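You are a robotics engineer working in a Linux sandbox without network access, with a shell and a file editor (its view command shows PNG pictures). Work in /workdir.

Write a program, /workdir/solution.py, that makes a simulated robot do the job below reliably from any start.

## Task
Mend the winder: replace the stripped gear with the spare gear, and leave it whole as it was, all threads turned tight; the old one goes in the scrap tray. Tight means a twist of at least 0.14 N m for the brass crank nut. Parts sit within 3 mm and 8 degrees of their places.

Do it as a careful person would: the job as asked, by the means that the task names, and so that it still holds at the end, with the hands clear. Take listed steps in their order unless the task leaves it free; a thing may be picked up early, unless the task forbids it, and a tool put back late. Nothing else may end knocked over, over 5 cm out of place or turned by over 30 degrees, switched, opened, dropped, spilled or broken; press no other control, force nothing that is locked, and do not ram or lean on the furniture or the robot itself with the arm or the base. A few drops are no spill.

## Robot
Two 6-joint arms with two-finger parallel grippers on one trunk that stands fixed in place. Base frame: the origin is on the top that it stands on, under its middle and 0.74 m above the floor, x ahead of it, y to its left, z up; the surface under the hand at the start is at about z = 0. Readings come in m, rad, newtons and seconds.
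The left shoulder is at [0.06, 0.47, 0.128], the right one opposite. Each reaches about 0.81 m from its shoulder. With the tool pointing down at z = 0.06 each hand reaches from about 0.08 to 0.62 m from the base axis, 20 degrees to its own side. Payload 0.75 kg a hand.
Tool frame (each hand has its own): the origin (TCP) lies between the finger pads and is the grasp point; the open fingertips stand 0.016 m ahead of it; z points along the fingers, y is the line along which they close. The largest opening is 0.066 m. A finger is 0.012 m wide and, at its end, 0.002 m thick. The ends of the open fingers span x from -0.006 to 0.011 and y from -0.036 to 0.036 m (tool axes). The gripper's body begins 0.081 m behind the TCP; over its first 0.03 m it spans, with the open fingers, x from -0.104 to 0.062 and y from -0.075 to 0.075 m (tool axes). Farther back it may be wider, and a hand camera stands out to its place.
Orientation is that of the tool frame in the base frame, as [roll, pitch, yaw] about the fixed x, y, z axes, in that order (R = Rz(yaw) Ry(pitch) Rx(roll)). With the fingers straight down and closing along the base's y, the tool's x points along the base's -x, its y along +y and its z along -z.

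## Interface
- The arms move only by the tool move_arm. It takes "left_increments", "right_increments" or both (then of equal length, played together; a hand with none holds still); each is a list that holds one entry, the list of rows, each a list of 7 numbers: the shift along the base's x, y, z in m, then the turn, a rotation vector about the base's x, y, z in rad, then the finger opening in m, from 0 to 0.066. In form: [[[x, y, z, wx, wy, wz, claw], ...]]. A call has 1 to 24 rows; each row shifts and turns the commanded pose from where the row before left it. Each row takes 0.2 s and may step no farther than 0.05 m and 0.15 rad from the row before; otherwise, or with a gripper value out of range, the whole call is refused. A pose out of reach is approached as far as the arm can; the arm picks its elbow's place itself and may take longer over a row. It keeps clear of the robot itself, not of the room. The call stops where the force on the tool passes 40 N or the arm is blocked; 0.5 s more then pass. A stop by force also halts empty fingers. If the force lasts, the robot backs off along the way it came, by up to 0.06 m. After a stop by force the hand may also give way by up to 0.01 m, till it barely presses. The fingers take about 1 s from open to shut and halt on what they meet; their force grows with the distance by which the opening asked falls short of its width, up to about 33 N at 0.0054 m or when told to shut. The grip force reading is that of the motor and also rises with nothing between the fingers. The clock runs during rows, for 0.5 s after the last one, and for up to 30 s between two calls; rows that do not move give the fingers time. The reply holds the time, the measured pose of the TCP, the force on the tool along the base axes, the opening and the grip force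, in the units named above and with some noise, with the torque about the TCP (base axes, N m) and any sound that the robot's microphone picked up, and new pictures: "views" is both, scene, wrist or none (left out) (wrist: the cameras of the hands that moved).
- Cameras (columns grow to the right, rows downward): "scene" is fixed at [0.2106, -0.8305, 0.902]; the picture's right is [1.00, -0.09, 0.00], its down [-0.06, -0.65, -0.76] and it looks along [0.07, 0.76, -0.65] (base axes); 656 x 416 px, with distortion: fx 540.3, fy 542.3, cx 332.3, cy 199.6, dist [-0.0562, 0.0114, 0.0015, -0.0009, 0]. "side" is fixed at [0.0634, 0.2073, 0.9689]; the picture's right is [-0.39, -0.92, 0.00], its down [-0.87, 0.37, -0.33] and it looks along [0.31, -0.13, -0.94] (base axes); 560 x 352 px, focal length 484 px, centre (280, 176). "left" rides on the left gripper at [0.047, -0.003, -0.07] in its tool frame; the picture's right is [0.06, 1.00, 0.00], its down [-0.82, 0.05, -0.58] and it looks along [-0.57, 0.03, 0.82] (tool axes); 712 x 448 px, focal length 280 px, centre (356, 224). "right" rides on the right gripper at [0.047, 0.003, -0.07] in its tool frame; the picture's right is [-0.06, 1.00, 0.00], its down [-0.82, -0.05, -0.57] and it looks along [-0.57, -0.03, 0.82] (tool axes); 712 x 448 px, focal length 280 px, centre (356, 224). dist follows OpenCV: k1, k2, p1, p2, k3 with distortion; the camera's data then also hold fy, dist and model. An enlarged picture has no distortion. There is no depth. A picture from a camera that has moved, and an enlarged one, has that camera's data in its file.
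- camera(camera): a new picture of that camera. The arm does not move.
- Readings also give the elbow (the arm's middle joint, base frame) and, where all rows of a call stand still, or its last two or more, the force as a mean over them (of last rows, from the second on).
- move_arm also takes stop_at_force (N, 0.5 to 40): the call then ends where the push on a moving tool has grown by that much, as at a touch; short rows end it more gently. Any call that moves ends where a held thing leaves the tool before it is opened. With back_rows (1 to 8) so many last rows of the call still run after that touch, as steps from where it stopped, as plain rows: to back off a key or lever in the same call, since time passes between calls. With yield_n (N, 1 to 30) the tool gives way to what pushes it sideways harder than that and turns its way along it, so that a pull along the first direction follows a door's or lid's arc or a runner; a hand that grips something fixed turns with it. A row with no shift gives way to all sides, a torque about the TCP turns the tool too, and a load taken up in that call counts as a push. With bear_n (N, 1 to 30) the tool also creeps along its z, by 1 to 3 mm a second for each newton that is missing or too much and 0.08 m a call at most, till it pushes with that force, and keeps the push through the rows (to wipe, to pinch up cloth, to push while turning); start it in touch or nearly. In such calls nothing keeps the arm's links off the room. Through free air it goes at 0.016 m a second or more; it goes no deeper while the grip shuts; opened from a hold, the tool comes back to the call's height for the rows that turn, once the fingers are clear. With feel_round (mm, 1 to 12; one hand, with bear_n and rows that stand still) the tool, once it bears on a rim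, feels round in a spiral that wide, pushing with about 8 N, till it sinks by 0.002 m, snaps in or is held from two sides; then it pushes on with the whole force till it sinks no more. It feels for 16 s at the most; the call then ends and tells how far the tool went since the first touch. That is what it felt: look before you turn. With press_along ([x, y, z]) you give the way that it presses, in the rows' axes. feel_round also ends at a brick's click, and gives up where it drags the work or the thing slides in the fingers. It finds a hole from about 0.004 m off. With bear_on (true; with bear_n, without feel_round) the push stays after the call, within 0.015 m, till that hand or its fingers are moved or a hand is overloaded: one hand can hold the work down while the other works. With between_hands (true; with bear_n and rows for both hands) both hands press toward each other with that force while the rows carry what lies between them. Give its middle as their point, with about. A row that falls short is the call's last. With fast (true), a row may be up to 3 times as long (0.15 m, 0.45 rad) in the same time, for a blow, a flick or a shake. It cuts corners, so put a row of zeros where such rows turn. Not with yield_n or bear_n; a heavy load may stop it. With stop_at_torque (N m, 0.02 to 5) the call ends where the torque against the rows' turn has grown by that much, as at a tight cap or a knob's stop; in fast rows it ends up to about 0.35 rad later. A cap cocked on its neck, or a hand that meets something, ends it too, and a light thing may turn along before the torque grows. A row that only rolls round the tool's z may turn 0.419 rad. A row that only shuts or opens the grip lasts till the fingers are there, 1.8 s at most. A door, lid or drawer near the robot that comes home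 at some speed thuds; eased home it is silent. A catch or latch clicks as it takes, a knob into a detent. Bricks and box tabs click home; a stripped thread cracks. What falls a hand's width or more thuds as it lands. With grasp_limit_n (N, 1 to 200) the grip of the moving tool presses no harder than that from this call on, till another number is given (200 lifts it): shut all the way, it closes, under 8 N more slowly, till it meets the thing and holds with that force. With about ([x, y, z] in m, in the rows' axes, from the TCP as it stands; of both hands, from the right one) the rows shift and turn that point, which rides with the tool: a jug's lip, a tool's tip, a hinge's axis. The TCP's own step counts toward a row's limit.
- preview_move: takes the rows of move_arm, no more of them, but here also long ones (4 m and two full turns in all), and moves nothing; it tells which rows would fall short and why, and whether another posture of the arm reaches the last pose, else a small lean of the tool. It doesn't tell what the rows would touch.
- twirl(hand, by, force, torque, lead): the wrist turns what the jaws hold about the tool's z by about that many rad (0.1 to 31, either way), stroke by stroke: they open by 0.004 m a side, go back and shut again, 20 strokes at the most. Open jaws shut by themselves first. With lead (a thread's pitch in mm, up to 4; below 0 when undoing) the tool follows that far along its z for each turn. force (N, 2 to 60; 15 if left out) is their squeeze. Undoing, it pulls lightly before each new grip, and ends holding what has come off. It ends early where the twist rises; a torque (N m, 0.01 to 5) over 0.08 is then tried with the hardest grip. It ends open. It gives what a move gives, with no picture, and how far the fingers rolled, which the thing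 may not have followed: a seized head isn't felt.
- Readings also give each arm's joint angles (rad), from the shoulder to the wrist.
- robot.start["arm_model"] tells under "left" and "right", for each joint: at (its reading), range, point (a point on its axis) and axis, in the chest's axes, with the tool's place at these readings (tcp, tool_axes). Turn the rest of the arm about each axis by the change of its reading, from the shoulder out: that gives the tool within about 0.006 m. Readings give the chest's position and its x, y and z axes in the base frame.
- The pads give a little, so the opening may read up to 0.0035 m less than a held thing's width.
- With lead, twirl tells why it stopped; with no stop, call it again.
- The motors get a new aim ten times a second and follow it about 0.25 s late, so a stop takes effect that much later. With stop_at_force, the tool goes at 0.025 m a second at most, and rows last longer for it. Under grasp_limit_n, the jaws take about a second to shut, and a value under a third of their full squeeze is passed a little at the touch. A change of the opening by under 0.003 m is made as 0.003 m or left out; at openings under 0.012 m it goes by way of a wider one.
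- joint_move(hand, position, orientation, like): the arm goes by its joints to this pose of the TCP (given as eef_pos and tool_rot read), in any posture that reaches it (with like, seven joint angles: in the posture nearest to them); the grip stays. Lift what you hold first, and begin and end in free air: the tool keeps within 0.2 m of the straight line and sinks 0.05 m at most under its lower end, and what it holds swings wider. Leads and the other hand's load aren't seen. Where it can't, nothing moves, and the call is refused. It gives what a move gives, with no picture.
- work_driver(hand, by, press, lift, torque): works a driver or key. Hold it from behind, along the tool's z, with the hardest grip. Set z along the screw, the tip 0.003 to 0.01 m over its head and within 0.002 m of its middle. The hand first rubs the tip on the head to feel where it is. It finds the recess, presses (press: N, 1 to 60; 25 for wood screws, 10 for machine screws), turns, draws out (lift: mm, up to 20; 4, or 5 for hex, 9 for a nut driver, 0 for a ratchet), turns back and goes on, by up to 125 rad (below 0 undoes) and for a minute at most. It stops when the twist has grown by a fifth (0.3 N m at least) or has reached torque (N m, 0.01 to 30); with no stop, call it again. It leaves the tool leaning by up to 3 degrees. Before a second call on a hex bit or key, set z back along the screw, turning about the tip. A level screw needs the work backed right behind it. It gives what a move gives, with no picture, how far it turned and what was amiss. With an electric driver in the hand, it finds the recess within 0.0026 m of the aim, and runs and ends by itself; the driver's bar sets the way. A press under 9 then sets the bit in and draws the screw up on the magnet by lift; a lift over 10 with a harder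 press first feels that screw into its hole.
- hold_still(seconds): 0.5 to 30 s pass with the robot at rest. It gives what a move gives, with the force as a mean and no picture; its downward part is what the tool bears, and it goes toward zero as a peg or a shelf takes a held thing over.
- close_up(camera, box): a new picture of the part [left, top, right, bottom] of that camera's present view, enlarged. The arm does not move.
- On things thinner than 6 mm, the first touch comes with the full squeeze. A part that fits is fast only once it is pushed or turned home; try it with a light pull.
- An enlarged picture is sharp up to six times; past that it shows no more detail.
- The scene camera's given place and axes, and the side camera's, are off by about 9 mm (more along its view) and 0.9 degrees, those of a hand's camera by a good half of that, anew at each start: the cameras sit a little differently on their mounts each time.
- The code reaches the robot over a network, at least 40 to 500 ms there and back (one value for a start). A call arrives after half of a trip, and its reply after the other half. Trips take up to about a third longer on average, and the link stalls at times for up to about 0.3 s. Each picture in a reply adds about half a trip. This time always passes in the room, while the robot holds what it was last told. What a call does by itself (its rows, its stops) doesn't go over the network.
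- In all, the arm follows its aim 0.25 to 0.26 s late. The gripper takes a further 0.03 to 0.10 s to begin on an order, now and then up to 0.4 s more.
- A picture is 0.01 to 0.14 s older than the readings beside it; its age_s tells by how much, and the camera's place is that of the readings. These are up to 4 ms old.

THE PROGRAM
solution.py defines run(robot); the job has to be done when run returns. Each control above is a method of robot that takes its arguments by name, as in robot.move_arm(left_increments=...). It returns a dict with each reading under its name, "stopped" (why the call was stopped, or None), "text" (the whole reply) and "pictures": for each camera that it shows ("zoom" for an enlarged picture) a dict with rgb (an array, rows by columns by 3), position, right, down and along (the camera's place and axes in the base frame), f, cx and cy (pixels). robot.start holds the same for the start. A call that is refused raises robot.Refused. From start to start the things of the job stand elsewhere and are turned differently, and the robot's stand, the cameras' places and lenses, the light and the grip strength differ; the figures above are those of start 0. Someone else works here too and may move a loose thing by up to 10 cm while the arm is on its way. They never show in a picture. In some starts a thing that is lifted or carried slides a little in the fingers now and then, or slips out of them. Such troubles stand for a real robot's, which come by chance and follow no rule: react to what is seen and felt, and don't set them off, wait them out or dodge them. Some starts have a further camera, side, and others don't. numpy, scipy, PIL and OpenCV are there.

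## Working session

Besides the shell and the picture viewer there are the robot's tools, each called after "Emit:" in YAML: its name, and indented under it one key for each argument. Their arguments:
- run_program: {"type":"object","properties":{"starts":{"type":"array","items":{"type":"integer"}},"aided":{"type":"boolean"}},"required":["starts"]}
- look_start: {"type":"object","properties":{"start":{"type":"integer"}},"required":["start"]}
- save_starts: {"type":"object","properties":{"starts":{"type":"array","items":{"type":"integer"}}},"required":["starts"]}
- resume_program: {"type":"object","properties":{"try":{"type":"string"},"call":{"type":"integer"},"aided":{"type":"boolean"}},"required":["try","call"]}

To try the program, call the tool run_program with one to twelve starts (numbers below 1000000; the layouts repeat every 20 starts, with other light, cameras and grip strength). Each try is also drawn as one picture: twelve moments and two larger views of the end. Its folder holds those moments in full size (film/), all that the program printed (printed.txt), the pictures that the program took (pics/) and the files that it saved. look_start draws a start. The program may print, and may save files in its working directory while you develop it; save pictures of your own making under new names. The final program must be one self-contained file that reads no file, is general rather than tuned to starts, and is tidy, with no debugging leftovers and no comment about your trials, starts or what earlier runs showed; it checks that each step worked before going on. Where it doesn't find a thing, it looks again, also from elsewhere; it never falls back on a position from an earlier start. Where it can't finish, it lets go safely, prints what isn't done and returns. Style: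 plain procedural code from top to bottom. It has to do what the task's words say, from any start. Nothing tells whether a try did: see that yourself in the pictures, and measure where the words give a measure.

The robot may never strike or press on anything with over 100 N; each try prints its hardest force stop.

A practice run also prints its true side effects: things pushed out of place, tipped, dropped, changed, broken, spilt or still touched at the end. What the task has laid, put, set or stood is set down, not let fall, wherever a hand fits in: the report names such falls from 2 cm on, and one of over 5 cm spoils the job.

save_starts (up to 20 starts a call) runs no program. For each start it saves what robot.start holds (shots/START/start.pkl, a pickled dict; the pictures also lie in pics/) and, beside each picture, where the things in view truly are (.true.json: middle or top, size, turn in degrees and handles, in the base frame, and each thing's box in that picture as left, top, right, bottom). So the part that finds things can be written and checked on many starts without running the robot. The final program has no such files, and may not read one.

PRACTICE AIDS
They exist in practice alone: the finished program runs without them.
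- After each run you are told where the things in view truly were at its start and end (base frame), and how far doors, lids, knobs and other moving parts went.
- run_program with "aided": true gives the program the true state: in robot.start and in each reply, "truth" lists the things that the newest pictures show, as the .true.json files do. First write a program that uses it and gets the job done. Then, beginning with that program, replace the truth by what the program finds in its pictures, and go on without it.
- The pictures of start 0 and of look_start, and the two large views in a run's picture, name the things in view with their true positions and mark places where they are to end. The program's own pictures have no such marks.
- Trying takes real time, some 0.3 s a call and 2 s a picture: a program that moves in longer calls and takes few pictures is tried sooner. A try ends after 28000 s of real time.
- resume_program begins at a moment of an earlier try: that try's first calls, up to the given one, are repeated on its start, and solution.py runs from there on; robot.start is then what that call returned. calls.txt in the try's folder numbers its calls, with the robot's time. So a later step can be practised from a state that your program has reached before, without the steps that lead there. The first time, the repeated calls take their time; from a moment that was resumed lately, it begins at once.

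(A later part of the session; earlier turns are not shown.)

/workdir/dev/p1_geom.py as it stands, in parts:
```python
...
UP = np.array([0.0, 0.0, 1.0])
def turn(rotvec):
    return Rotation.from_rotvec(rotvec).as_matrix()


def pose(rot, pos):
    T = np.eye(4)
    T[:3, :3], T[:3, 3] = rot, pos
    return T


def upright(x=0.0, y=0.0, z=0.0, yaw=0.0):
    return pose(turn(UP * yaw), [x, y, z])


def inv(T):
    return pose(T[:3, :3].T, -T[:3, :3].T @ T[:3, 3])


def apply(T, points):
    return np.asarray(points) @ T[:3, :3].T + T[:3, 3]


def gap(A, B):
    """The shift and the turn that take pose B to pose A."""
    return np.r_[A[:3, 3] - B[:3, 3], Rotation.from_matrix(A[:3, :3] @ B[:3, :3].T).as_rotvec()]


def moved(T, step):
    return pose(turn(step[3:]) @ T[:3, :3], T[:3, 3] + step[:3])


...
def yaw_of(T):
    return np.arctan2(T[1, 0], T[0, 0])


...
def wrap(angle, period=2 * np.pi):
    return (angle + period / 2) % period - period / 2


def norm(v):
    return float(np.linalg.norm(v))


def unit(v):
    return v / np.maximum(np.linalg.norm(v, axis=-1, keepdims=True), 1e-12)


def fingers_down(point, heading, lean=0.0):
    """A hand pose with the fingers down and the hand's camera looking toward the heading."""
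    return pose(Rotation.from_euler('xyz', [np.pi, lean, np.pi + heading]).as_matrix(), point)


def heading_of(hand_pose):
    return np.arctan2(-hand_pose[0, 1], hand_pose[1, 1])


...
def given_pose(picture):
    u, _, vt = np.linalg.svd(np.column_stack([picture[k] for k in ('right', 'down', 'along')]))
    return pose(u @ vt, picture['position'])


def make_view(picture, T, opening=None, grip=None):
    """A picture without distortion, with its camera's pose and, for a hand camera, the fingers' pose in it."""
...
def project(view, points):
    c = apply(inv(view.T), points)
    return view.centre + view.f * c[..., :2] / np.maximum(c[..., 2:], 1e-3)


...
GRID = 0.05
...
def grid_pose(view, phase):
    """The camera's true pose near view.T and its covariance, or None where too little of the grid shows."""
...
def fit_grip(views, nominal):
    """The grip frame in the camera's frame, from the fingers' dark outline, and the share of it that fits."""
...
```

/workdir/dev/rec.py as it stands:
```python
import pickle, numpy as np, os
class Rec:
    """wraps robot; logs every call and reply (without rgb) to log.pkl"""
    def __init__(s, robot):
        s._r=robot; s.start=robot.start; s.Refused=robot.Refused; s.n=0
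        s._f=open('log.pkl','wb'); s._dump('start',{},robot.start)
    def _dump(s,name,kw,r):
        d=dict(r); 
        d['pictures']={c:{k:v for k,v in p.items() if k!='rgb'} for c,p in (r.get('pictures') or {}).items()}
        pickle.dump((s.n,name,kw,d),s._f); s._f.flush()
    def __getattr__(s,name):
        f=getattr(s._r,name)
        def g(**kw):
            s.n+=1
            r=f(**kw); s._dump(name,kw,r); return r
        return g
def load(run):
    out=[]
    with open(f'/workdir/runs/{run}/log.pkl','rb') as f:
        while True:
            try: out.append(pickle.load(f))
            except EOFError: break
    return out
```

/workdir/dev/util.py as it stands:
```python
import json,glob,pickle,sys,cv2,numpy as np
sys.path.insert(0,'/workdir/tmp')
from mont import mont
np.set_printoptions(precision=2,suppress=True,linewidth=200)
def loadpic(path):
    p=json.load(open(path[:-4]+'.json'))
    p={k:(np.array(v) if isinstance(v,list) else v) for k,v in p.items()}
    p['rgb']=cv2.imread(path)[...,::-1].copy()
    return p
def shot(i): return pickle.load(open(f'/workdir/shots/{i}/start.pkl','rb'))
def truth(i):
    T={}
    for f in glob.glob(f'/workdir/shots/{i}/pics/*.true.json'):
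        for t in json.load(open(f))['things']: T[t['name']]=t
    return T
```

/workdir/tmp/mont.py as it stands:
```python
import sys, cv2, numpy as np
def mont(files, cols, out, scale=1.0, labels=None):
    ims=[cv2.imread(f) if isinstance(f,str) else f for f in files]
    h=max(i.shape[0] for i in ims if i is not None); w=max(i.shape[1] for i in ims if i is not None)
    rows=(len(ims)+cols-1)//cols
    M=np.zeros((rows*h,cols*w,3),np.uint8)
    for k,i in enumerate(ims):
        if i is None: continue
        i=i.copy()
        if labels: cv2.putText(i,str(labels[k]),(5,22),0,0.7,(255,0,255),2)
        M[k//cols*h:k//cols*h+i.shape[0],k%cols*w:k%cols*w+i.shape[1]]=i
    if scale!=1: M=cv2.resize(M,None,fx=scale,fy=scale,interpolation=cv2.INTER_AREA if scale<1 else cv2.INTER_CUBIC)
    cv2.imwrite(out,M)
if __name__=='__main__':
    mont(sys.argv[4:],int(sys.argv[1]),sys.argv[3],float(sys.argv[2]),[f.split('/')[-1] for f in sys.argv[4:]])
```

```bash
cd /workdir/dev; cat > p2_arm.py <<'E'
from p1_geom import *
#---8<---

# ---------------------------------------------------------------- the arms
# The motors' readings are some millimetres and degrees off. Every hand picture that shows the grid refines a
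# linear model of that error. Joint friction leaves each joint short of its command by a lag that depends on the
# way it last moved; the lags are learnt as the arm moves and added to the commands.

JOINTS = [0, 1, 3, 4, 5, 6]
TIP = upright(0.003, 0.0, 0.016)
WIDE = 0.066
LAG_RISING = np.array([-1, -14, 6, -8, -10, -5]) * 1e-3
LAG_FALLING = np.array([6, 26, 17, -2, 0, 3]) * 1e-3
ERROR_SIZE = np.array([0.025] * 6 + [0.002] * 3 + [0.01] * 3 + [0.008] * 3 + [0.008] * 3 + [0.04] * 4)
ERROR_DRIFT = np.array([0] * 6 + [1e-4] * 3 + [4e-4] * 3 + [0] * 10)


def tool_reading(reply, name):
    return pose(Rotation.from_euler('xyz', reply[name + '_tool_rot']).as_matrix(), reply[name + '_eef_pos'])


def make_arm(robot, name, mat):
    start = robot.start
    model, chest = start['arm_model'][name], pose(np.transpose(start['chest axes']), start['chest position'])
    tool = pose(chest[:3, :3] @ np.transpose(model['tool_axes']), apply(chest, model['tcp']))
    arm = Record(robot=robot, name=name, mat=mat, zero=np.array(model['at'])[JOINTS], zero_tool=tool,
                 limits=np.array(model['range'])[JOINTS], points=apply(chest, model['point'])[JOINTS],
                 axes=unit(np.array(model['axis'])[JOINTS] @ chest[:3, :3].T),
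                 command=tool_reading(start, name), claw=WIDE, rising=LAG_RISING.copy(), falling=LAG_FALLING.copy(),
                 error=np.zeros(len(ERROR_SIZE)), doubt=np.diag(ERROR_SIZE ** 2), held=None,
                 mount=inv(tool_reading(start, name)) @ given_pose(start['pictures'][name]))
    arm.grip = inv(arm.mount) @ TIP
    take_readings(arm, start)
    return arm


def chain(arm, q):
    """The tool's pose as read at these joint angles, and each joint's place and axis."""
    T, points, axes = np.eye(4), [], []
    for point, axis, rot in zip(arm.points, arm.axes, turn(arm.axes * (q - arm.zero)[:, None])):
        points.append(apply(T, point))
        axes.append(T[:3, :3] @ axis)
        T = T @ pose(rot, point - rot @ point)
    return T @ arm.zero_tool, np.array(points), np.array(axes)


def jacobian(points, axes, at):
    return np.vstack([np.cross(axes, at - points).T, axes.T])


def error_terms(T, points, axes):
    """How the grip's pose answers to joint offsets, the hand's and the stand's seat, and the links' sag."""
    J, rot, none = jacobian(points, axes, T[:3, 3]), T[:3, :3], np.zeros((3, 3))
    lever = np.sum(np.cross((points[4] + T[:3, 3]) / 2 - points, -UP) * axes, 1)
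    return np.hstack([J, np.block([[rot, none], [none, rot]]), np.eye(6)[:, :3],
                      jacobian(np.zeros((3, 3)), np.eye(3), T[:3, 3]), (J * lever)[:, 1:5]])


def true_grip(arm, q):
    T, points, axes = chain(arm, q)
    T = T @ TIP
    return moved(T, error_terms(T, points, axes) @ arm.error), points, axes


def solve_joints(arm, goal, q, forward=true_grip):
    """Joint angles near q that bring the grip (or, with forward=chain, the tool as read) to the goal."""
    for _ in range(60):
        T, points, axes = forward(arm, q)
        miss, J = gap(goal, T), jacobian(points, axes, T[:3, 3])
        if np.abs(miss).max() < 2e-5:
            break
        step = np.linalg.solve(J.T @ J + 1e-5 * np.eye(6), J.T @ miss)
        q = q + step * min(1.0, 0.3 / np.abs(step).max())
    return q


def take_readings(arm, reply):
    arm.q = solve_joints(arm, tool_reading(reply, arm.name), np.array(reply[arm.name + '_joint angles'])[JOINTS], chain)
    arm.opening = reply[arm.name + '_grip_width']


def grip_pose(arm):
    return true_grip(arm, arm.q)[0]


def learn_error(arm, camera, covariance):
    T, points, axes = chain(arm, arm.q)
    T, seen = T @ TIP, camera @ arm.grip
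    lever = np.eye(6)
    lever[:3, 3:] = np.cross(np.eye(3), seen[:3, 3] - camera[:3, 3]).T
    noise = lever @ covariance @ lever.T + np.diag([1.5e-4] * 3 + [8e-4] * 3) ** 2
    terms, doubt = error_terms(T, points, axes), arm.doubt + np.diag(ERROR_DRIFT ** 2)
    spread, news = terms @ doubt @ terms.T + noise, gap(seen, T) - terms @ arm.error
    if news @ np.linalg.solve(spread, news) > 400:
        arm.doubt = doubt + np.diag(10 * ERROR_DRIFT) ** 2
        return False
    gain = doubt @ terms.T @ np.linalg.inv(spread)
    arm.error, arm.doubt = arm.error + gain @ news, doubt - gain @ terms @ doubt
    return True


def hand_view(arm, picture):
    """A hand camera's picture with the camera's true pose."""
    arm.q = solve_joints(arm, given_pose(picture) @ inv(arm.mount), arm.q, chain)
    view = make_view(picture, grip_pose(arm) @ inv(arm.grip), arm.opening, arm.grip)
    found = grid_pose(view, arm.mat.phase)
    if found is not None and learn_error(arm, *found):
        sharp = np.diag(found[1])[:3].max() < 3e-4 ** 2
        view.T, view.exact = found[0] if sharp else grip_pose(arm) @ inv(arm.grip), True
    return view


def look(arm):
    return hand_view(arm, arm.robot.camera(camera=arm.name)['pictures'][arm.name])


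def enlarge(arm, view, point, size):
    """An enlarged picture of what lies within size of the point, the hand not having moved since the view."""
    h, w = view.rgb.shape[:2]
    half = np.array([w / h, 1.0]) * np.clip(view.f * size / apply(inv(view.T), point)[2], h / 12, h / 2.2)
    middle = np.clip(project(view, point), half, np.array([w, h]) - half)
    box = [int(round(v)) for v in np.r_[middle - half, middle + half]]
    picture = arm.robot.close_up(camera=arm.name, box=box)['pictures']['zoom']
    q = solve_joints(arm, given_pose(picture) @ inv(arm.mount), arm.q, chain)
    since = gap(true_grip(arm, q)[0] @ inv(arm.grip), grip_pose(arm) @ inv(arm.grip))
    return make_view(picture, moved(view.T, since), view.opening, view.grip)


def send(arm, commands, claws=None, **options):
    """Play these commanded tool poses, one a row."""
    claws = [arm.claw] * len(commands) if claws is None else claws
    rows, last = [], arm.command
    for command, claw in zip(commands, claws):
        step = gap(command, last)
        parts = int(max(norm(step[:3]) / 0.048, norm(step[3:]) / 0.145)) + 1
        rows += [[*map(float, step / parts), float(np.clip(claw, 0, WIDE))]] * parts
        last = command
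    arm.command, arm.claw = last, claws[-1]
    for first in range(0, len(rows), 24):
        reply = arm.robot.move_arm(**{arm.name + '_increments': [rows[first:first + 24]]}, **options)
        take_readings(arm, reply)
        if reply['stopped']:
            resume_from_readings(arm, reply)
            break
    return reply


def resume_from_readings(arm, reply):
    """After a call that moved the command by itself, take the command to be where the tool is."""
    take_readings(arm, reply)
    arm.command = tool_reading(reply, arm.name)


def plan_line(arm, goal, step):
    """Joint angles along the straight line to the goal, turning the way that the last joint allows."""
    here = grip_pose(arm)
    shoulder = arm.points[1]
    bearing = [np.arctan2(T[1, 3] - shoulder[1], T[0, 3] - shoulder[0]) for T in (here, goal)]
    twist = [wrap(heading_of(T) - b) for T, b in zip((here, goal), bearing)]
    spin = wrap(bearing[1] - bearing[0]) + twist[1] - twist[0]
    rest = gap(goal, pose(turn(UP * spin) @ here[:3, :3], here[:3, 3]))
    count = int(max(norm(rest[:3]) / step, (abs(spin) + norm(rest[3:])) / min(0.13, 12 * step))) + 1
    path = [arm.q]
    for s in np.arange(1, count + 1) / count:
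        rot = turn(UP * spin * (s - 1)) @ turn(rest[3:] * s) @ turn(UP * spin) @ here[:3, :3]
        path.append(solve_joints(arm, pose(rot, here[:3, 3] + s * rest[:3]), path[-1]))
    return np.array(path)


def follow(arm, path, rest=1, **options):
    """Take the joints along the path, with their friction made up for, and learn that friction anew."""
    order, mark = solve_joints(arm, arm.command, arm.q, chain), path[0].copy()
    way, orders = np.zeros(6), []
    for i, q in enumerate(path[1:]):
        ahead = path[min(i + 3, len(path) - 1)] - mark
        going = np.abs(ahead) > 0.0012
        way = np.where(going, np.sign(ahead), way)
        lag = np.where(way > 0, arm.rising, arm.falling)
        if i == 0 and len(path) > 2:
            orders.append(np.where(going, path[0] - lag, order))
        order, mark = np.where(going, q - lag, order), np.where(going, q, mark)
        orders.append(order)
    commands = [chain(arm, order)[0] for order in orders]
    reply = send(arm, commands + commands[-1:] * rest, **options)
    return reply, way, order


def learn_lags(arm, before, way, order):
    lag, went = arm.q - order, (arm.q - before) * way
    now = np.where(way > 0, arm.rising, arm.falling)
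    change = np.where((went > 0.002) | ((lag - now) * way < 0), lag - now, 0) * (way != 0)
    arm.rising += np.where(way > 0, 0.7, 0.0) * change
    arm.falling += np.where(way < 0, 0.7, 0.0) * change
    arm.rising = np.clip(arm.rising, LAG_RISING - 0.02, LAG_RISING + 0.02)
    arm.falling = np.clip(arm.falling, np.maximum(arm.rising, LAG_FALLING - 0.02), LAG_FALLING + 0.02)


def move(arm, goal, step=0.025, free=True, **options):
    """Take the grip straight to the goal, by at most step a row."""
    path = plan_line(arm, goal, step)
    reply, way, order = follow(arm, path, **options)
    if free and not reply['stopped']:
        learn_lags(arm, path[0], way, order)
    return reply


def settle(arm, goal, within=0.0007, tries=5):
    for _ in range(tries):
        miss = gap(goal, grip_pose(arm))
        if norm(miss[:3]) < within and norm(miss[3:]) < 12 * within:
            break
        move(arm, goal, 0.005)


def set_fingers(arm, opening, **options):
    reply = send(arm, [arm.command] * 2, [opening] * 2, **options)
    return reply


def calibrate_hands(arms):
    """Find each hand's fingers in its camera, and tie the mat's grid to the base frame."""
    waves = np.zeros(2, complex)
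    for arm in arms:
        picture = arm.robot.start['pictures'][arm.name]
        arm.grip, share = fit_grip([make_view(picture, np.eye(4), arm.opening)], arm.grip)
        view = make_view(picture, grip_pose(arm) @ inv(arm.grip))
        found = grid_pose(view, np.zeros(2))
        if found is not None:
            waves += np.exp(2j * np.pi / GRID * gap(grip_pose(arm), found[0] @ arm.grip)[:2])
    arms[0].mat.phase = np.angle(waves) * GRID / (2 * np.pi)
    return [hand_view(arm, arm.robot.start['pictures'][arm.name]) for arm in arms]
E
cat > dbg.py <<'E'
"""dev helpers used inside runs"""
import pickle,os,numpy as np,cv2
N=[0]
def keep(view,tag):
    os.makedirs('views',exist_ok=True); N[0]+=1
    d={k:v for k,v in vars(view).items() if k!='soft'}
    pickle.dump(d,open(f'views/{N[0]:03d}_{tag}.pkl','wb')); return view
def loadview(path):
    from types import SimpleNamespace
    d=pickle.load(open(path,'rb')); d['soft']=cv2.GaussianBlur(d['rgb'].astype(np.float32),(0,0),0.8)
    return SimpleNamespace(**d)
def save_state(arms,extra=None,name='state'):
    pickle.dump(([{k:v for k,v in vars(a).items() if k!='robot'} for a in arms],extra),open(name+'.pkl','wb'))
def load_state(robot,path):
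    from types import SimpleNamespace
    A,extra=pickle.load(open(path,'rb'))
    return [SimpleNamespace(robot=robot,**a) for a in A],extra
E
cd ..; cat > solution.py <<'E'
import sys; sys.path.insert(0,'/workdir/dev')
from p2_arm import *
from rec import Rec
from dbg import *
np.set_printoptions(precision=1,suppress=True,linewidth=200)
def run(robot):
    robot=Rec(robot); mat=Record(phase=None)
    L,R=arms=[make_arm(robot,n,mat) for n in ('left','right')]
    calibrate_hands(arms); print(mat.phase*1000)
    move(R,fingers_down([0.3,-0.3,0.28],0))
    W=upright(0.240,0.133,0,np.radians(-90))
    def at(p,hd,lean=0,tag='v',zoom=()):
        g=fingers_down(apply(W,p),yaw_of(W)+hd,lean)
        move(L,g); e=gap(grip_pose(L),g)*1000; n=robot.n
        settle(L,g); P=grip_pose(L); e2=gap(P,g)*1000; n=robot.n-n
        v=keep(look(L),tag); print(tag,e,e2,n,'pred',gap(v.T@L.grip,P)*1000,v.exact)
        for pt,sz in zoom: keep(enlarge(L,v,apply(W,pt),sz),tag+'z')
    nut=([0.06,0,0.07],0.03); cone=([-0.044,0,0.1],0.06); rib=([0,0,0.04],0.03)
    at([0,0,0.25],np.pi/2)
    at([0,0,0.17],np.pi/2,zoom=[nut,rib])
    at([-0.03,0,0.19],0,zoom=[cone])
    at([0.03,0.0,0.19],-np.pi/2,zoom=[nut])
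    at([0.05,0.0,0.11],-np.pi/2,zoom=[nut])
    at([0.05,0.0,0.19],-np.pi/2)
    at([0.02,0.14,0.19],-np.pi/2,0.0)
    at([0.02,0.12,0.08],-np.pi/2,0.2,zoom=[nut,cone,rib])
    at([0.02,0.14,0.19],-np.pi/2,0.0)
    at([-0.15,0.0,0.19],0,0.0)
    at([-0.15,0.0,0.12],0,-0.3,zoom=[cone])
    at([-0.15,0.0,0.2],0,0.0)
    at([0.05,0.0,0.19],np.pi/2)
    at([0.05,0.0,0.11],np.pi/2,zoom=[nut,rib])
    print(L.rising*1000,L.falling*1000,L.error*1000,robot.n)
    save_state(arms)
E
```

```text
(no output)
```

Emit:
run_program:
  starts: [14]

```text
start 14: the program ran to its end; ended at 115 s after 110 calls; force stops 0; side effects: none; picture: runs/008_start14/film.png
truly, at the start (base frame, m): wool winder base middle [0.24, 0.133, 0.05], turned -90.0 degrees; large black gear middle [0.24, 0.083, 0.042], turned -90.0 degrees; spare gear middle [0.208, -0.076, 0.013], turned -61.0 degrees; red gear cover middle [0.24, 0.119, 0.033], turned -90.0 degrees; white winding cone middle [0.24, 0.177, 0.097], turned -90.0 degrees; red crank middle [0.24, 0.067, 0.071], turned -90.0 degrees; brass crank nut middle [0.24, 0.083, 0.076], turned -90.0 degrees; winder scrap top [0.415, -0.106, 0.004], turned -105.0 degrees; yellow t-shirt middle [0.3, -0.43, 0.04], its own corners (two of the hem, then the upper outer ends) [[0.287, -0.46, 0.012], [0.296, -0.402, 0.007], [0.271, -0.344, 0.006], [0.354, -0.48, 0.006]], the middle of its top edge [0.304, -0.387, 0.051], 17% lying open; cream sewing basket middle [0.402, -0.422, 0.028], turned -90.0 degrees; pink t-shirt middle [0.503, -0.425, 0.037], its own corners (two of the hem, then the upper outer ends) [[0.459, -0.426, 0.006], [0.504, -0.439, 0.006], [0.553, -0.503, 0.006], [0.495, -0.322, 0.009]], the middle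 of its top edge [0.553, -0.396, 0.007], 20% lying open; blue tray middle [0.314, 0.448, 0.007], turned -95.0 degrees; wool winder leaflet middle [0.607, 0.155, 0.133], turned -90.0 degrees
truly, at the end (base frame, m): wool winder base middle [0.24, 0.133, 0.05], turned -90.0 degrees; large black gear middle [0.24, 0.083, 0.042], turned -90.0 degrees; spare gear middle [0.208, -0.076, 0.013], turned -61.0 degrees; red gear cover middle [0.24, 0.119, 0.033], turned -90.0 degrees; white winding cone middle [0.24, 0.177, 0.097], turned -90.0 degrees; red crank middle [0.24, 0.067, 0.071], turned -90.0 degrees; brass crank nut middle [0.24, 0.083, 0.076], turned -90.0 degrees; winder scrap top [0.415, -0.106, 0.004], turned -105.0 degrees; yellow spares tray middle [0.208, -0.076, 0.007], turned -61.0 degrees; yellow corner tile middle [0.01, 0.11, 0.012], turned -91.0 degrees; scrap tray middle [0.415, -0.106, 0.013], turned -105.0 degrees; yellow t-shirt middle [0.3, -0.43, 0.04], its own corners (two of the hem, then the upper outer ends) [[0.287, -0.46, 0.012], [0.296, -0.402, 0.007], [0.271, -0.344, 0.006], [0.354, -0.48, 0.006]], the middle of its top edge [0.304, -0.387, 0.051], 17% lying open; cream sewing basket middle [0.402, -0.422, 0.028], turned -90.0 degrees; wool winder leaflet middle [0.607, 0.155, 0.133], turned -90.0 degrees; pink t-shirt middle [0.503, -0.425, 0.037], its own corners (two of the hem, then the upper outer ends) [[0.459, -0.426, 0.006], [0.504, -0.439, 0.006], [0.553, -0.503, 0.006], [0.495, -0.322, 0.009]], the middle of its top edge [0.553, -0.396, 0.007], 20% lying open; blue tray middle [0.314, 0.448, 0.007], turned -95.0 degrees
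[-18.7 -21.9]
v [ 0.7  0.6 -2.3  4.   1.7  4.9] [-1.2 -0.8  2.4 -8.  -1.4 -4. ] 5 pred [ 2.   0.6 -0.2  2.4 -5.4 -0.3] True
v [-3.1 -0.6  0.8  1.4 -3.8 -0.6] [ 0.7  0.3 -0.7  4.3  1.6  3.4] 5 pred [ 0.3 -1.4 -0.1  1.7  1.2  0. ] True
v [ 2.7 -1.5  0.4 -5.8 17.6 -1.5] [ 0.3  1.2 -1.9  3.5  3.   1.9] 5 pred [ 1.   1.2 -0.5  0.2 -2.   1.4] True
v [-4.6 -1.2 -3.1 19.1 22.4 -0.5] [-0.2  1.7 -0.   7.4  3.4 -0.6] 5 pred [ 0.6  0.7 -0.2 -0.8 -0.8 -0.1] True
v [-3.   1.1 -1.6 13.4  5.   0.4] [-0.5  1.3 -0.5  8.4  2.   1.4] 5 pred [-0.   1.  -0.2 -1.1 -1.3 -0.4] True
v [-1.4 -0.3  2.1  3.4  5.4  3.5] [-0.9  1.  -1.7  8.4  6.7 -0.6] 5 pred [ 0.4  0.9 -0.6 -1.3 -0.7 -0.4] True
v [-1.7  0.   0.2 14.6 11.7  4. ] [-1.   0.7  1.6  3.7  4.6  0.7] 5 pred [ 0.   0.4  0.2 -1.8 -3.7  1.9] True
v [0.7 3.8 1.3 6.8 1.8 4.3] [-1.2  1.1  0.7  4.8  4.8 -2.3] 5 pred [-0.3  0.8  0.2 -1.6 -4.   0.2] True
v [ 0.5  1.8  1.  11.4  6.9 -0.9] [ 0.9  0.4  0.   4.5  2.8 -2.1] 5 pred [ 0.4  0.8 -0.2 -0.5 -1.  -0. ] True
v [ -1.9   0.6   6.5 -23.   -9.2  -1.1] [ 1.1  1.4  0.8 -4.1 -4.   8.7] 5 pred [ 0.2  0.4 -0.4  2.3  1.2  0. ] True
v [-2.5  2.4  0.1 -1.1 -1.4 -1.4] [-1.5 -0.9 -0.3 -3.3  6.3  2.9] 5 pred [ 0.2  0.1 -0.3  2.8 -0.7 -2.3] True
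v [ 0.5 -0.   3.3 -3.7  1.3  1.6] [ 0.3 -0.2  0.9 -3.6 -2.6 -4.4] 5 pred [-0.3  0.7 -0.5  0.3  0.7  0.4] True
v [ -3.5  -4.4  -5.6   1.8 -17.7  -1.6] [  3.8   1.9   0.4   7.9 -19.    3.7] 5 pred [-0.6  0.2 -0.2 -0.4 -2.5 -1.3] True
v [ 1.1  1.1 -1.   3.1 -5.3 -1.6] [ 1.3  1.5 -0.7  1.  -1.4  3.4] 5 pred [-0.1  0.  -0.1 -0.8 -0.3 -0.6] True
[ -0.1 -12.   10.   -9.9 -10.5  -0.6] [ 4.3 22.3 26.4 -6.5 -4.   5.1] [  1.    7.4  -6.6 -12.9  26.1 -19.1   0.3   0.3   0.7   3.8  -7.1   3.3   4.8  -2.2   0.7  -0.   -3.7  -2.5  -2.6  12.2   4.4  -9.9] 110
```

```bash
cd /workdir/dev; cat > an6.py <<'E'
from p2_arm import *
from util import *
from rec import load
import types
L=load(sys.argv[1]); h=sys.argv[2]; a=make_arm(types.SimpleNamespace(start=L[0][3]),h,None); cmd=a.command; qc=a.q.copy(); qp=a.q.copy()
lo,hi=int(sys.argv[3]),int(sys.argv[4])
f=lambda v:' '.join(f'{x*1000:5.0f}' for x in v)
for n,name,kw,r in L[1:]:
    if name=='move_arm' and h+'_increments' in kw:
        for row in kw[h+'_increments'][0]: cmd=moved(cmd,np.array(row))
        take_readings(a,r); q2=solve_joints(a,cmd,a.q,chain); qr=np.array(r[h+'_joint angles'])[JOINTS]
        if lo<=n<=hi: print(n,len(kw[h+'_increments'][0]),'dqc',f(q2-qc),'|dq',f(a.q-qp),'|lag',f(a.q-q2),'|enc',f(qr-a.q))
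        qc=q2; qp=a.q.copy()
    elif h in r['pictures'] and lo<=n<=hi:
        q=solve_joints(a,given_pose(r['pictures'][h])@inv(a.mount),a.q,chain); print('   pic',f(q-a.q),gap(chain(a,q)[0],chain(a,a.q)[0])*1000)
E
python3 an6.py 008_start14 left 2 45
```

```text
Traceback (most recent call last):
  File "/workdir/dev/an6.py", line 10, in <module>
    for row in kw[h+'_increments'][0]: cmd=moved(cmd,np.array(row))
                                           ~~~~~^^^^^^^^^^^^^^^^^^^
  File "/workdir/dev/p1_geom.py", line 46, in moved
    return pose(turn(step[3:]) @ T[:3, :3], T[:3, 3] + step[:3])
                ~~~~^^^^^^^^^^
  File "/workdir/dev/p1_geom.py", line 19, in turn
    return Rotation.from_rotvec(rotvec).as_matrix()
           ~~~~~~~~~~~~~~~~~~~~^^^^^^^^
  File "scipy/spatial/transform/_rotation.pyx", line 1280, in scipy.spatial.transform._rotation.Rotation.from_rotvec
ValueError: Expected `rot_vec` to have shape (3,) or (N, 3), got (4,)
```

```bash
cd /workdir/dev; sed -i 's/np.array(row))/np.array(row[:6]))/' an6.py; python3 an6.py 008_start14 left 2 45
```

```text
2 10 dqc   441   286   -69    23  -248   472 |dq   438   273   -46    16  -251   469 |lag    -3   -13    23    -7    -3    -2 |enc    -1     1     1     1    -1    -2
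3 2 dqc     1   -40    -4    -0    10    -8 |dq     1    -3    -7     2     6    -5 |lag    -4    24    20    -5    -7     1 |enc     0    -1     1    -0    -1     0
4 2 dqc     0    39    15    -5    -8     6 |dq     3     2     3    -8    -6     1 |lag    -1   -13     8    -8    -5    -4 |enc    -0     0    -1     1    -1    -1
5 2 dqc    -8    -0   -14     5     6    -0 |dq    -3     2    -1     4    -1     2 |lag     5   -11    21    -9   -11    -2 |enc     1     2    -1     0     2    -1
6 2 dqc     9   -38     0     1     3    -5 |dq    -1    -3    -5     2     9    -4 |lag    -5    24    16    -7    -5    -1 |enc     1    -1     1    -0    -2     1
7 2 dqc     1    -0    13     0    -6     5 |dq     4    -3     2     1    -6     1 |lag    -2    21     5    -6    -5    -5 |enc    -1     1    -1     1     1    -0
   pic    -1     0    -0     1     1    -0 [-0.12  0.09  0.1  -0.1   1.59  0.21]
9 6 dqc    -0    37   269     6  -265     2 |dq    10    -0   272     1  -263    14 |lag     8   -17     7   -11    -3     6 |enc    -1     2    -1     1    -0    -1
10 2 dqc    -7     3   -15     3    -1    -7 |dq    -5     9    -7     4     0    -3 |lag    10   -10    16    -9    -2    10 |enc    -2    -1     1     0    -1    -2
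11 2 dqc    -4   -39    14     0    -1    -5 |dq    -3   -15     9     1    -3    -3 |lag    12    14    11    -8    -4    12 |enc    -1     1     1     0     1    -1
12 2 dqc    -2    36   -11    -4     4    -3 |dq    -3    -0     2     0    -1    -1 |lag    10   -21    23    -4   -10    13 |enc     0     1    -1    -1    -0    -0
13 2 dqc    -0     7    -4    -1     2    -2 |dq     0    10    -1    -2     2     0 |lag    10   -18    26    -6    -9    15 |enc    -1     0     0     1    -0    -1
14 2 dqc    -0    -0    -3    -0    -0    -2 |dq    -1     3    -7     0     4    -1 |lag     9   -15    22    -6    -6    16 |enc     1     1     0    -1    -1     0
   pic     1    -0     1     0    -0     0 [-0.38  0.14 -0.3   0.68  0.54 -0.57]
18 15 dqc   -21  -135    72   -12    36 -1592 |dq   -35   -92    45     5    40 -1611 |lag    -5    28    -5    12    -2    -2 |enc    -1    -1     0    -1     0     1
19 2 dqc    13    -8    10   -13    -6    13 |dq     9   -13    13   -10    -0    -1 |lag   -10    23    -1    14     3   -17 |enc    -1    -0    -1     1     1     0
20 2 dqc     5    43     0    -5    -5    14 |dq    11     7     5    -6    -5    21 |lag    -4   -13     4    13     3   -10 |enc    -0    -0     0    -1    -0     0
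21 2 dqc    -7   -42   -23    -1    -1     0 |dq    -5    -6   -15    -2     1     2 |lag    -1    23    12    13     6    -8 |enc    -0     1    -1     1     0     1
22 2 dqc     0    -0    24     0    -2   -14 |dq    -3    -3    10     0     0   -10 |lag    -4    20    -2    13     8    -4 |enc     0    -0    -1     0     0    -3
23 2 dqc     4    38     0     0    -2    13 |dq    -0     5     6     1    -5     6 |lag    -8   -14     4    14     5   -11 |enc     0    -1    -0    -1    -0     1
   pic    -0    -0     3    -1    -1     1 [ 0.02  0.7  -0.96  2.8  -0.09  1.03]
26 15 dqc    79   154  -211    24    42 -1503 |dq    85   171  -213    14    55 -1489 |lag    -2     3     2     4    18     2 |enc    -1     1    -0    -1     1    -1
27 4 dqc    -6   -37    17   -21   -14    -3 |dq    -6    -2     4   -16    -5   -11 |lag    -2    39   -11     9    28    -5 |enc    -1     1    -2     1    -0    -1
28 2 dqc     3   -11     7    13   -10    12 |dq     0   -11     3     6   -10    11 |lag    -5    39   -15     2    28    -7 |enc    -1     0     0     0     1    -1
29 2 dqc     0    -3     4   -10    -0    -7 |dq    -0    -4     5    -2    -0    -6 |lag    -5    39   -14    10    28    -5 |enc    -0     1    -1    -1    -0    -0
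30 2 dqc     1    -1     0    -0     0     4 |dq    -0    -0     0     0    -0    -0 |lag    -6    40   -14    10    28   -10 |enc    -0    -1     1    -1    -0    -0
31 2 dqc     1    -0     0    -0     0     1 |dq     0    -0    -0    -0     1     0 |lag    -7    39   -14    10    28   -11 |enc    -0    -0     1    -1    -1    -0
   pic    -0    -2     3    -2    -2    -0 [ 0.21  0.61 -0.16  0.34 -1.72  0.1 ]
34 6 dqc    23   142   130     0  -230    25 |dq    30   105   129    -2  -227    32 |lag    -0     2   -14     8    31    -4 |enc    -2     0     1     0    -0    -0
35 2 dqc    -4   -41     0     0    -0    -6 |dq    -6    -6     4     1    -3    -6 |lag    -2    37   -10     9    28    -4 |enc    -0     1    -0    -0     0     1
36 2 dqc    -0    38   -20     0     0    -0 |dq    -2     0    -1    -0    -6    -2 |lag    -5    -1     9     9    22    -7 |enc    -1     1    -2    -1    -1    -1
37 2 dqc     0     1    -2     0     0     1 |dq    -0     1    -3    -1     1     1 |lag    -5    -2     8     8    23    -7 |enc    -1     0     0    -0     1    -2
38 2 dqc     2     1    -0     0    -0    -0 |dq     0     3    -3    -0    -0     0 |lag    -7    -0     5     8    23    -7 |enc    -1     1    -1    -0     1    -2
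39 2 dqc     2   -39    22    -0    -0     0 |dq     4     0     2    -1     5     3 |lag    -6    40   -15     7    28    -4 |enc     0     0     1     1    -2    -1
   pic    -0    -4     7    -1    -5    -0 [-0.04  1.02 -0.45 -1.12 -1.54  0.16]
42 6 dqc     0   -39  -238     7   264    -2 |dq     0   -37  -226     5   259     1 |lag    -5    42    -3     6    24    -0 |enc     0     0    -0     1     0    -1
43 2 dqc    -5    -2    22    -8   -10    -4 |dq    -3    -2     7    -5    -3    -7 |lag    -3    42   -19     9    31    -3 |enc    -1    -0     2     0    -1     0
44 2 dqc     4    -0    -0    -0     0     5 |dq     0    -0     1    -0    -0     0 |lag    -7    41   -18     9    31    -8 |enc    -1    -0     1     0    -3     0
45 2 dqc     0    -0     0    -0     0     1 |dq     1    -1     1    -2    -1     1 |lag    -6    41   -17     7    30    -9 |enc    -1    -1     2     2    -2    -1
```

```bash
cd /workdir/dev; ls ../runs/008_start14/views | tr '\n' ' '; python3 -c "
from util import *; from dbg import *
fs=[f for f in sorted(glob.glob('../runs/008_start14/views/*vz.pkl'))]
fs=[fs[i] for i in (0,1,2,4,5,6,7,8,9)]
mont([loadview(f).rgb[...,::-1] for f in fs],3,'../tmp/m1.png',0.9,[f[-10:-4] for f in fs])"
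```

```text
001_v.pkl 002_v.pkl 003_vz.pkl 004_vz.pkl 005_v.pkl 006_vz.pkl 007_v.pkl 008_vz.pkl 009_v.pkl 010_vz.pkl 011_v.pkl 012_v.pkl 013_v.pkl 014_vz.pkl 015_vz.pkl 016_vz.pkl 017_v.pkl 018_v.pkl 019_v.pkl 020_vz.pkl 021_v.pkl 022_v.pkl 023_v.pkl 024_vz.pkl 025_vz.pkl 
```

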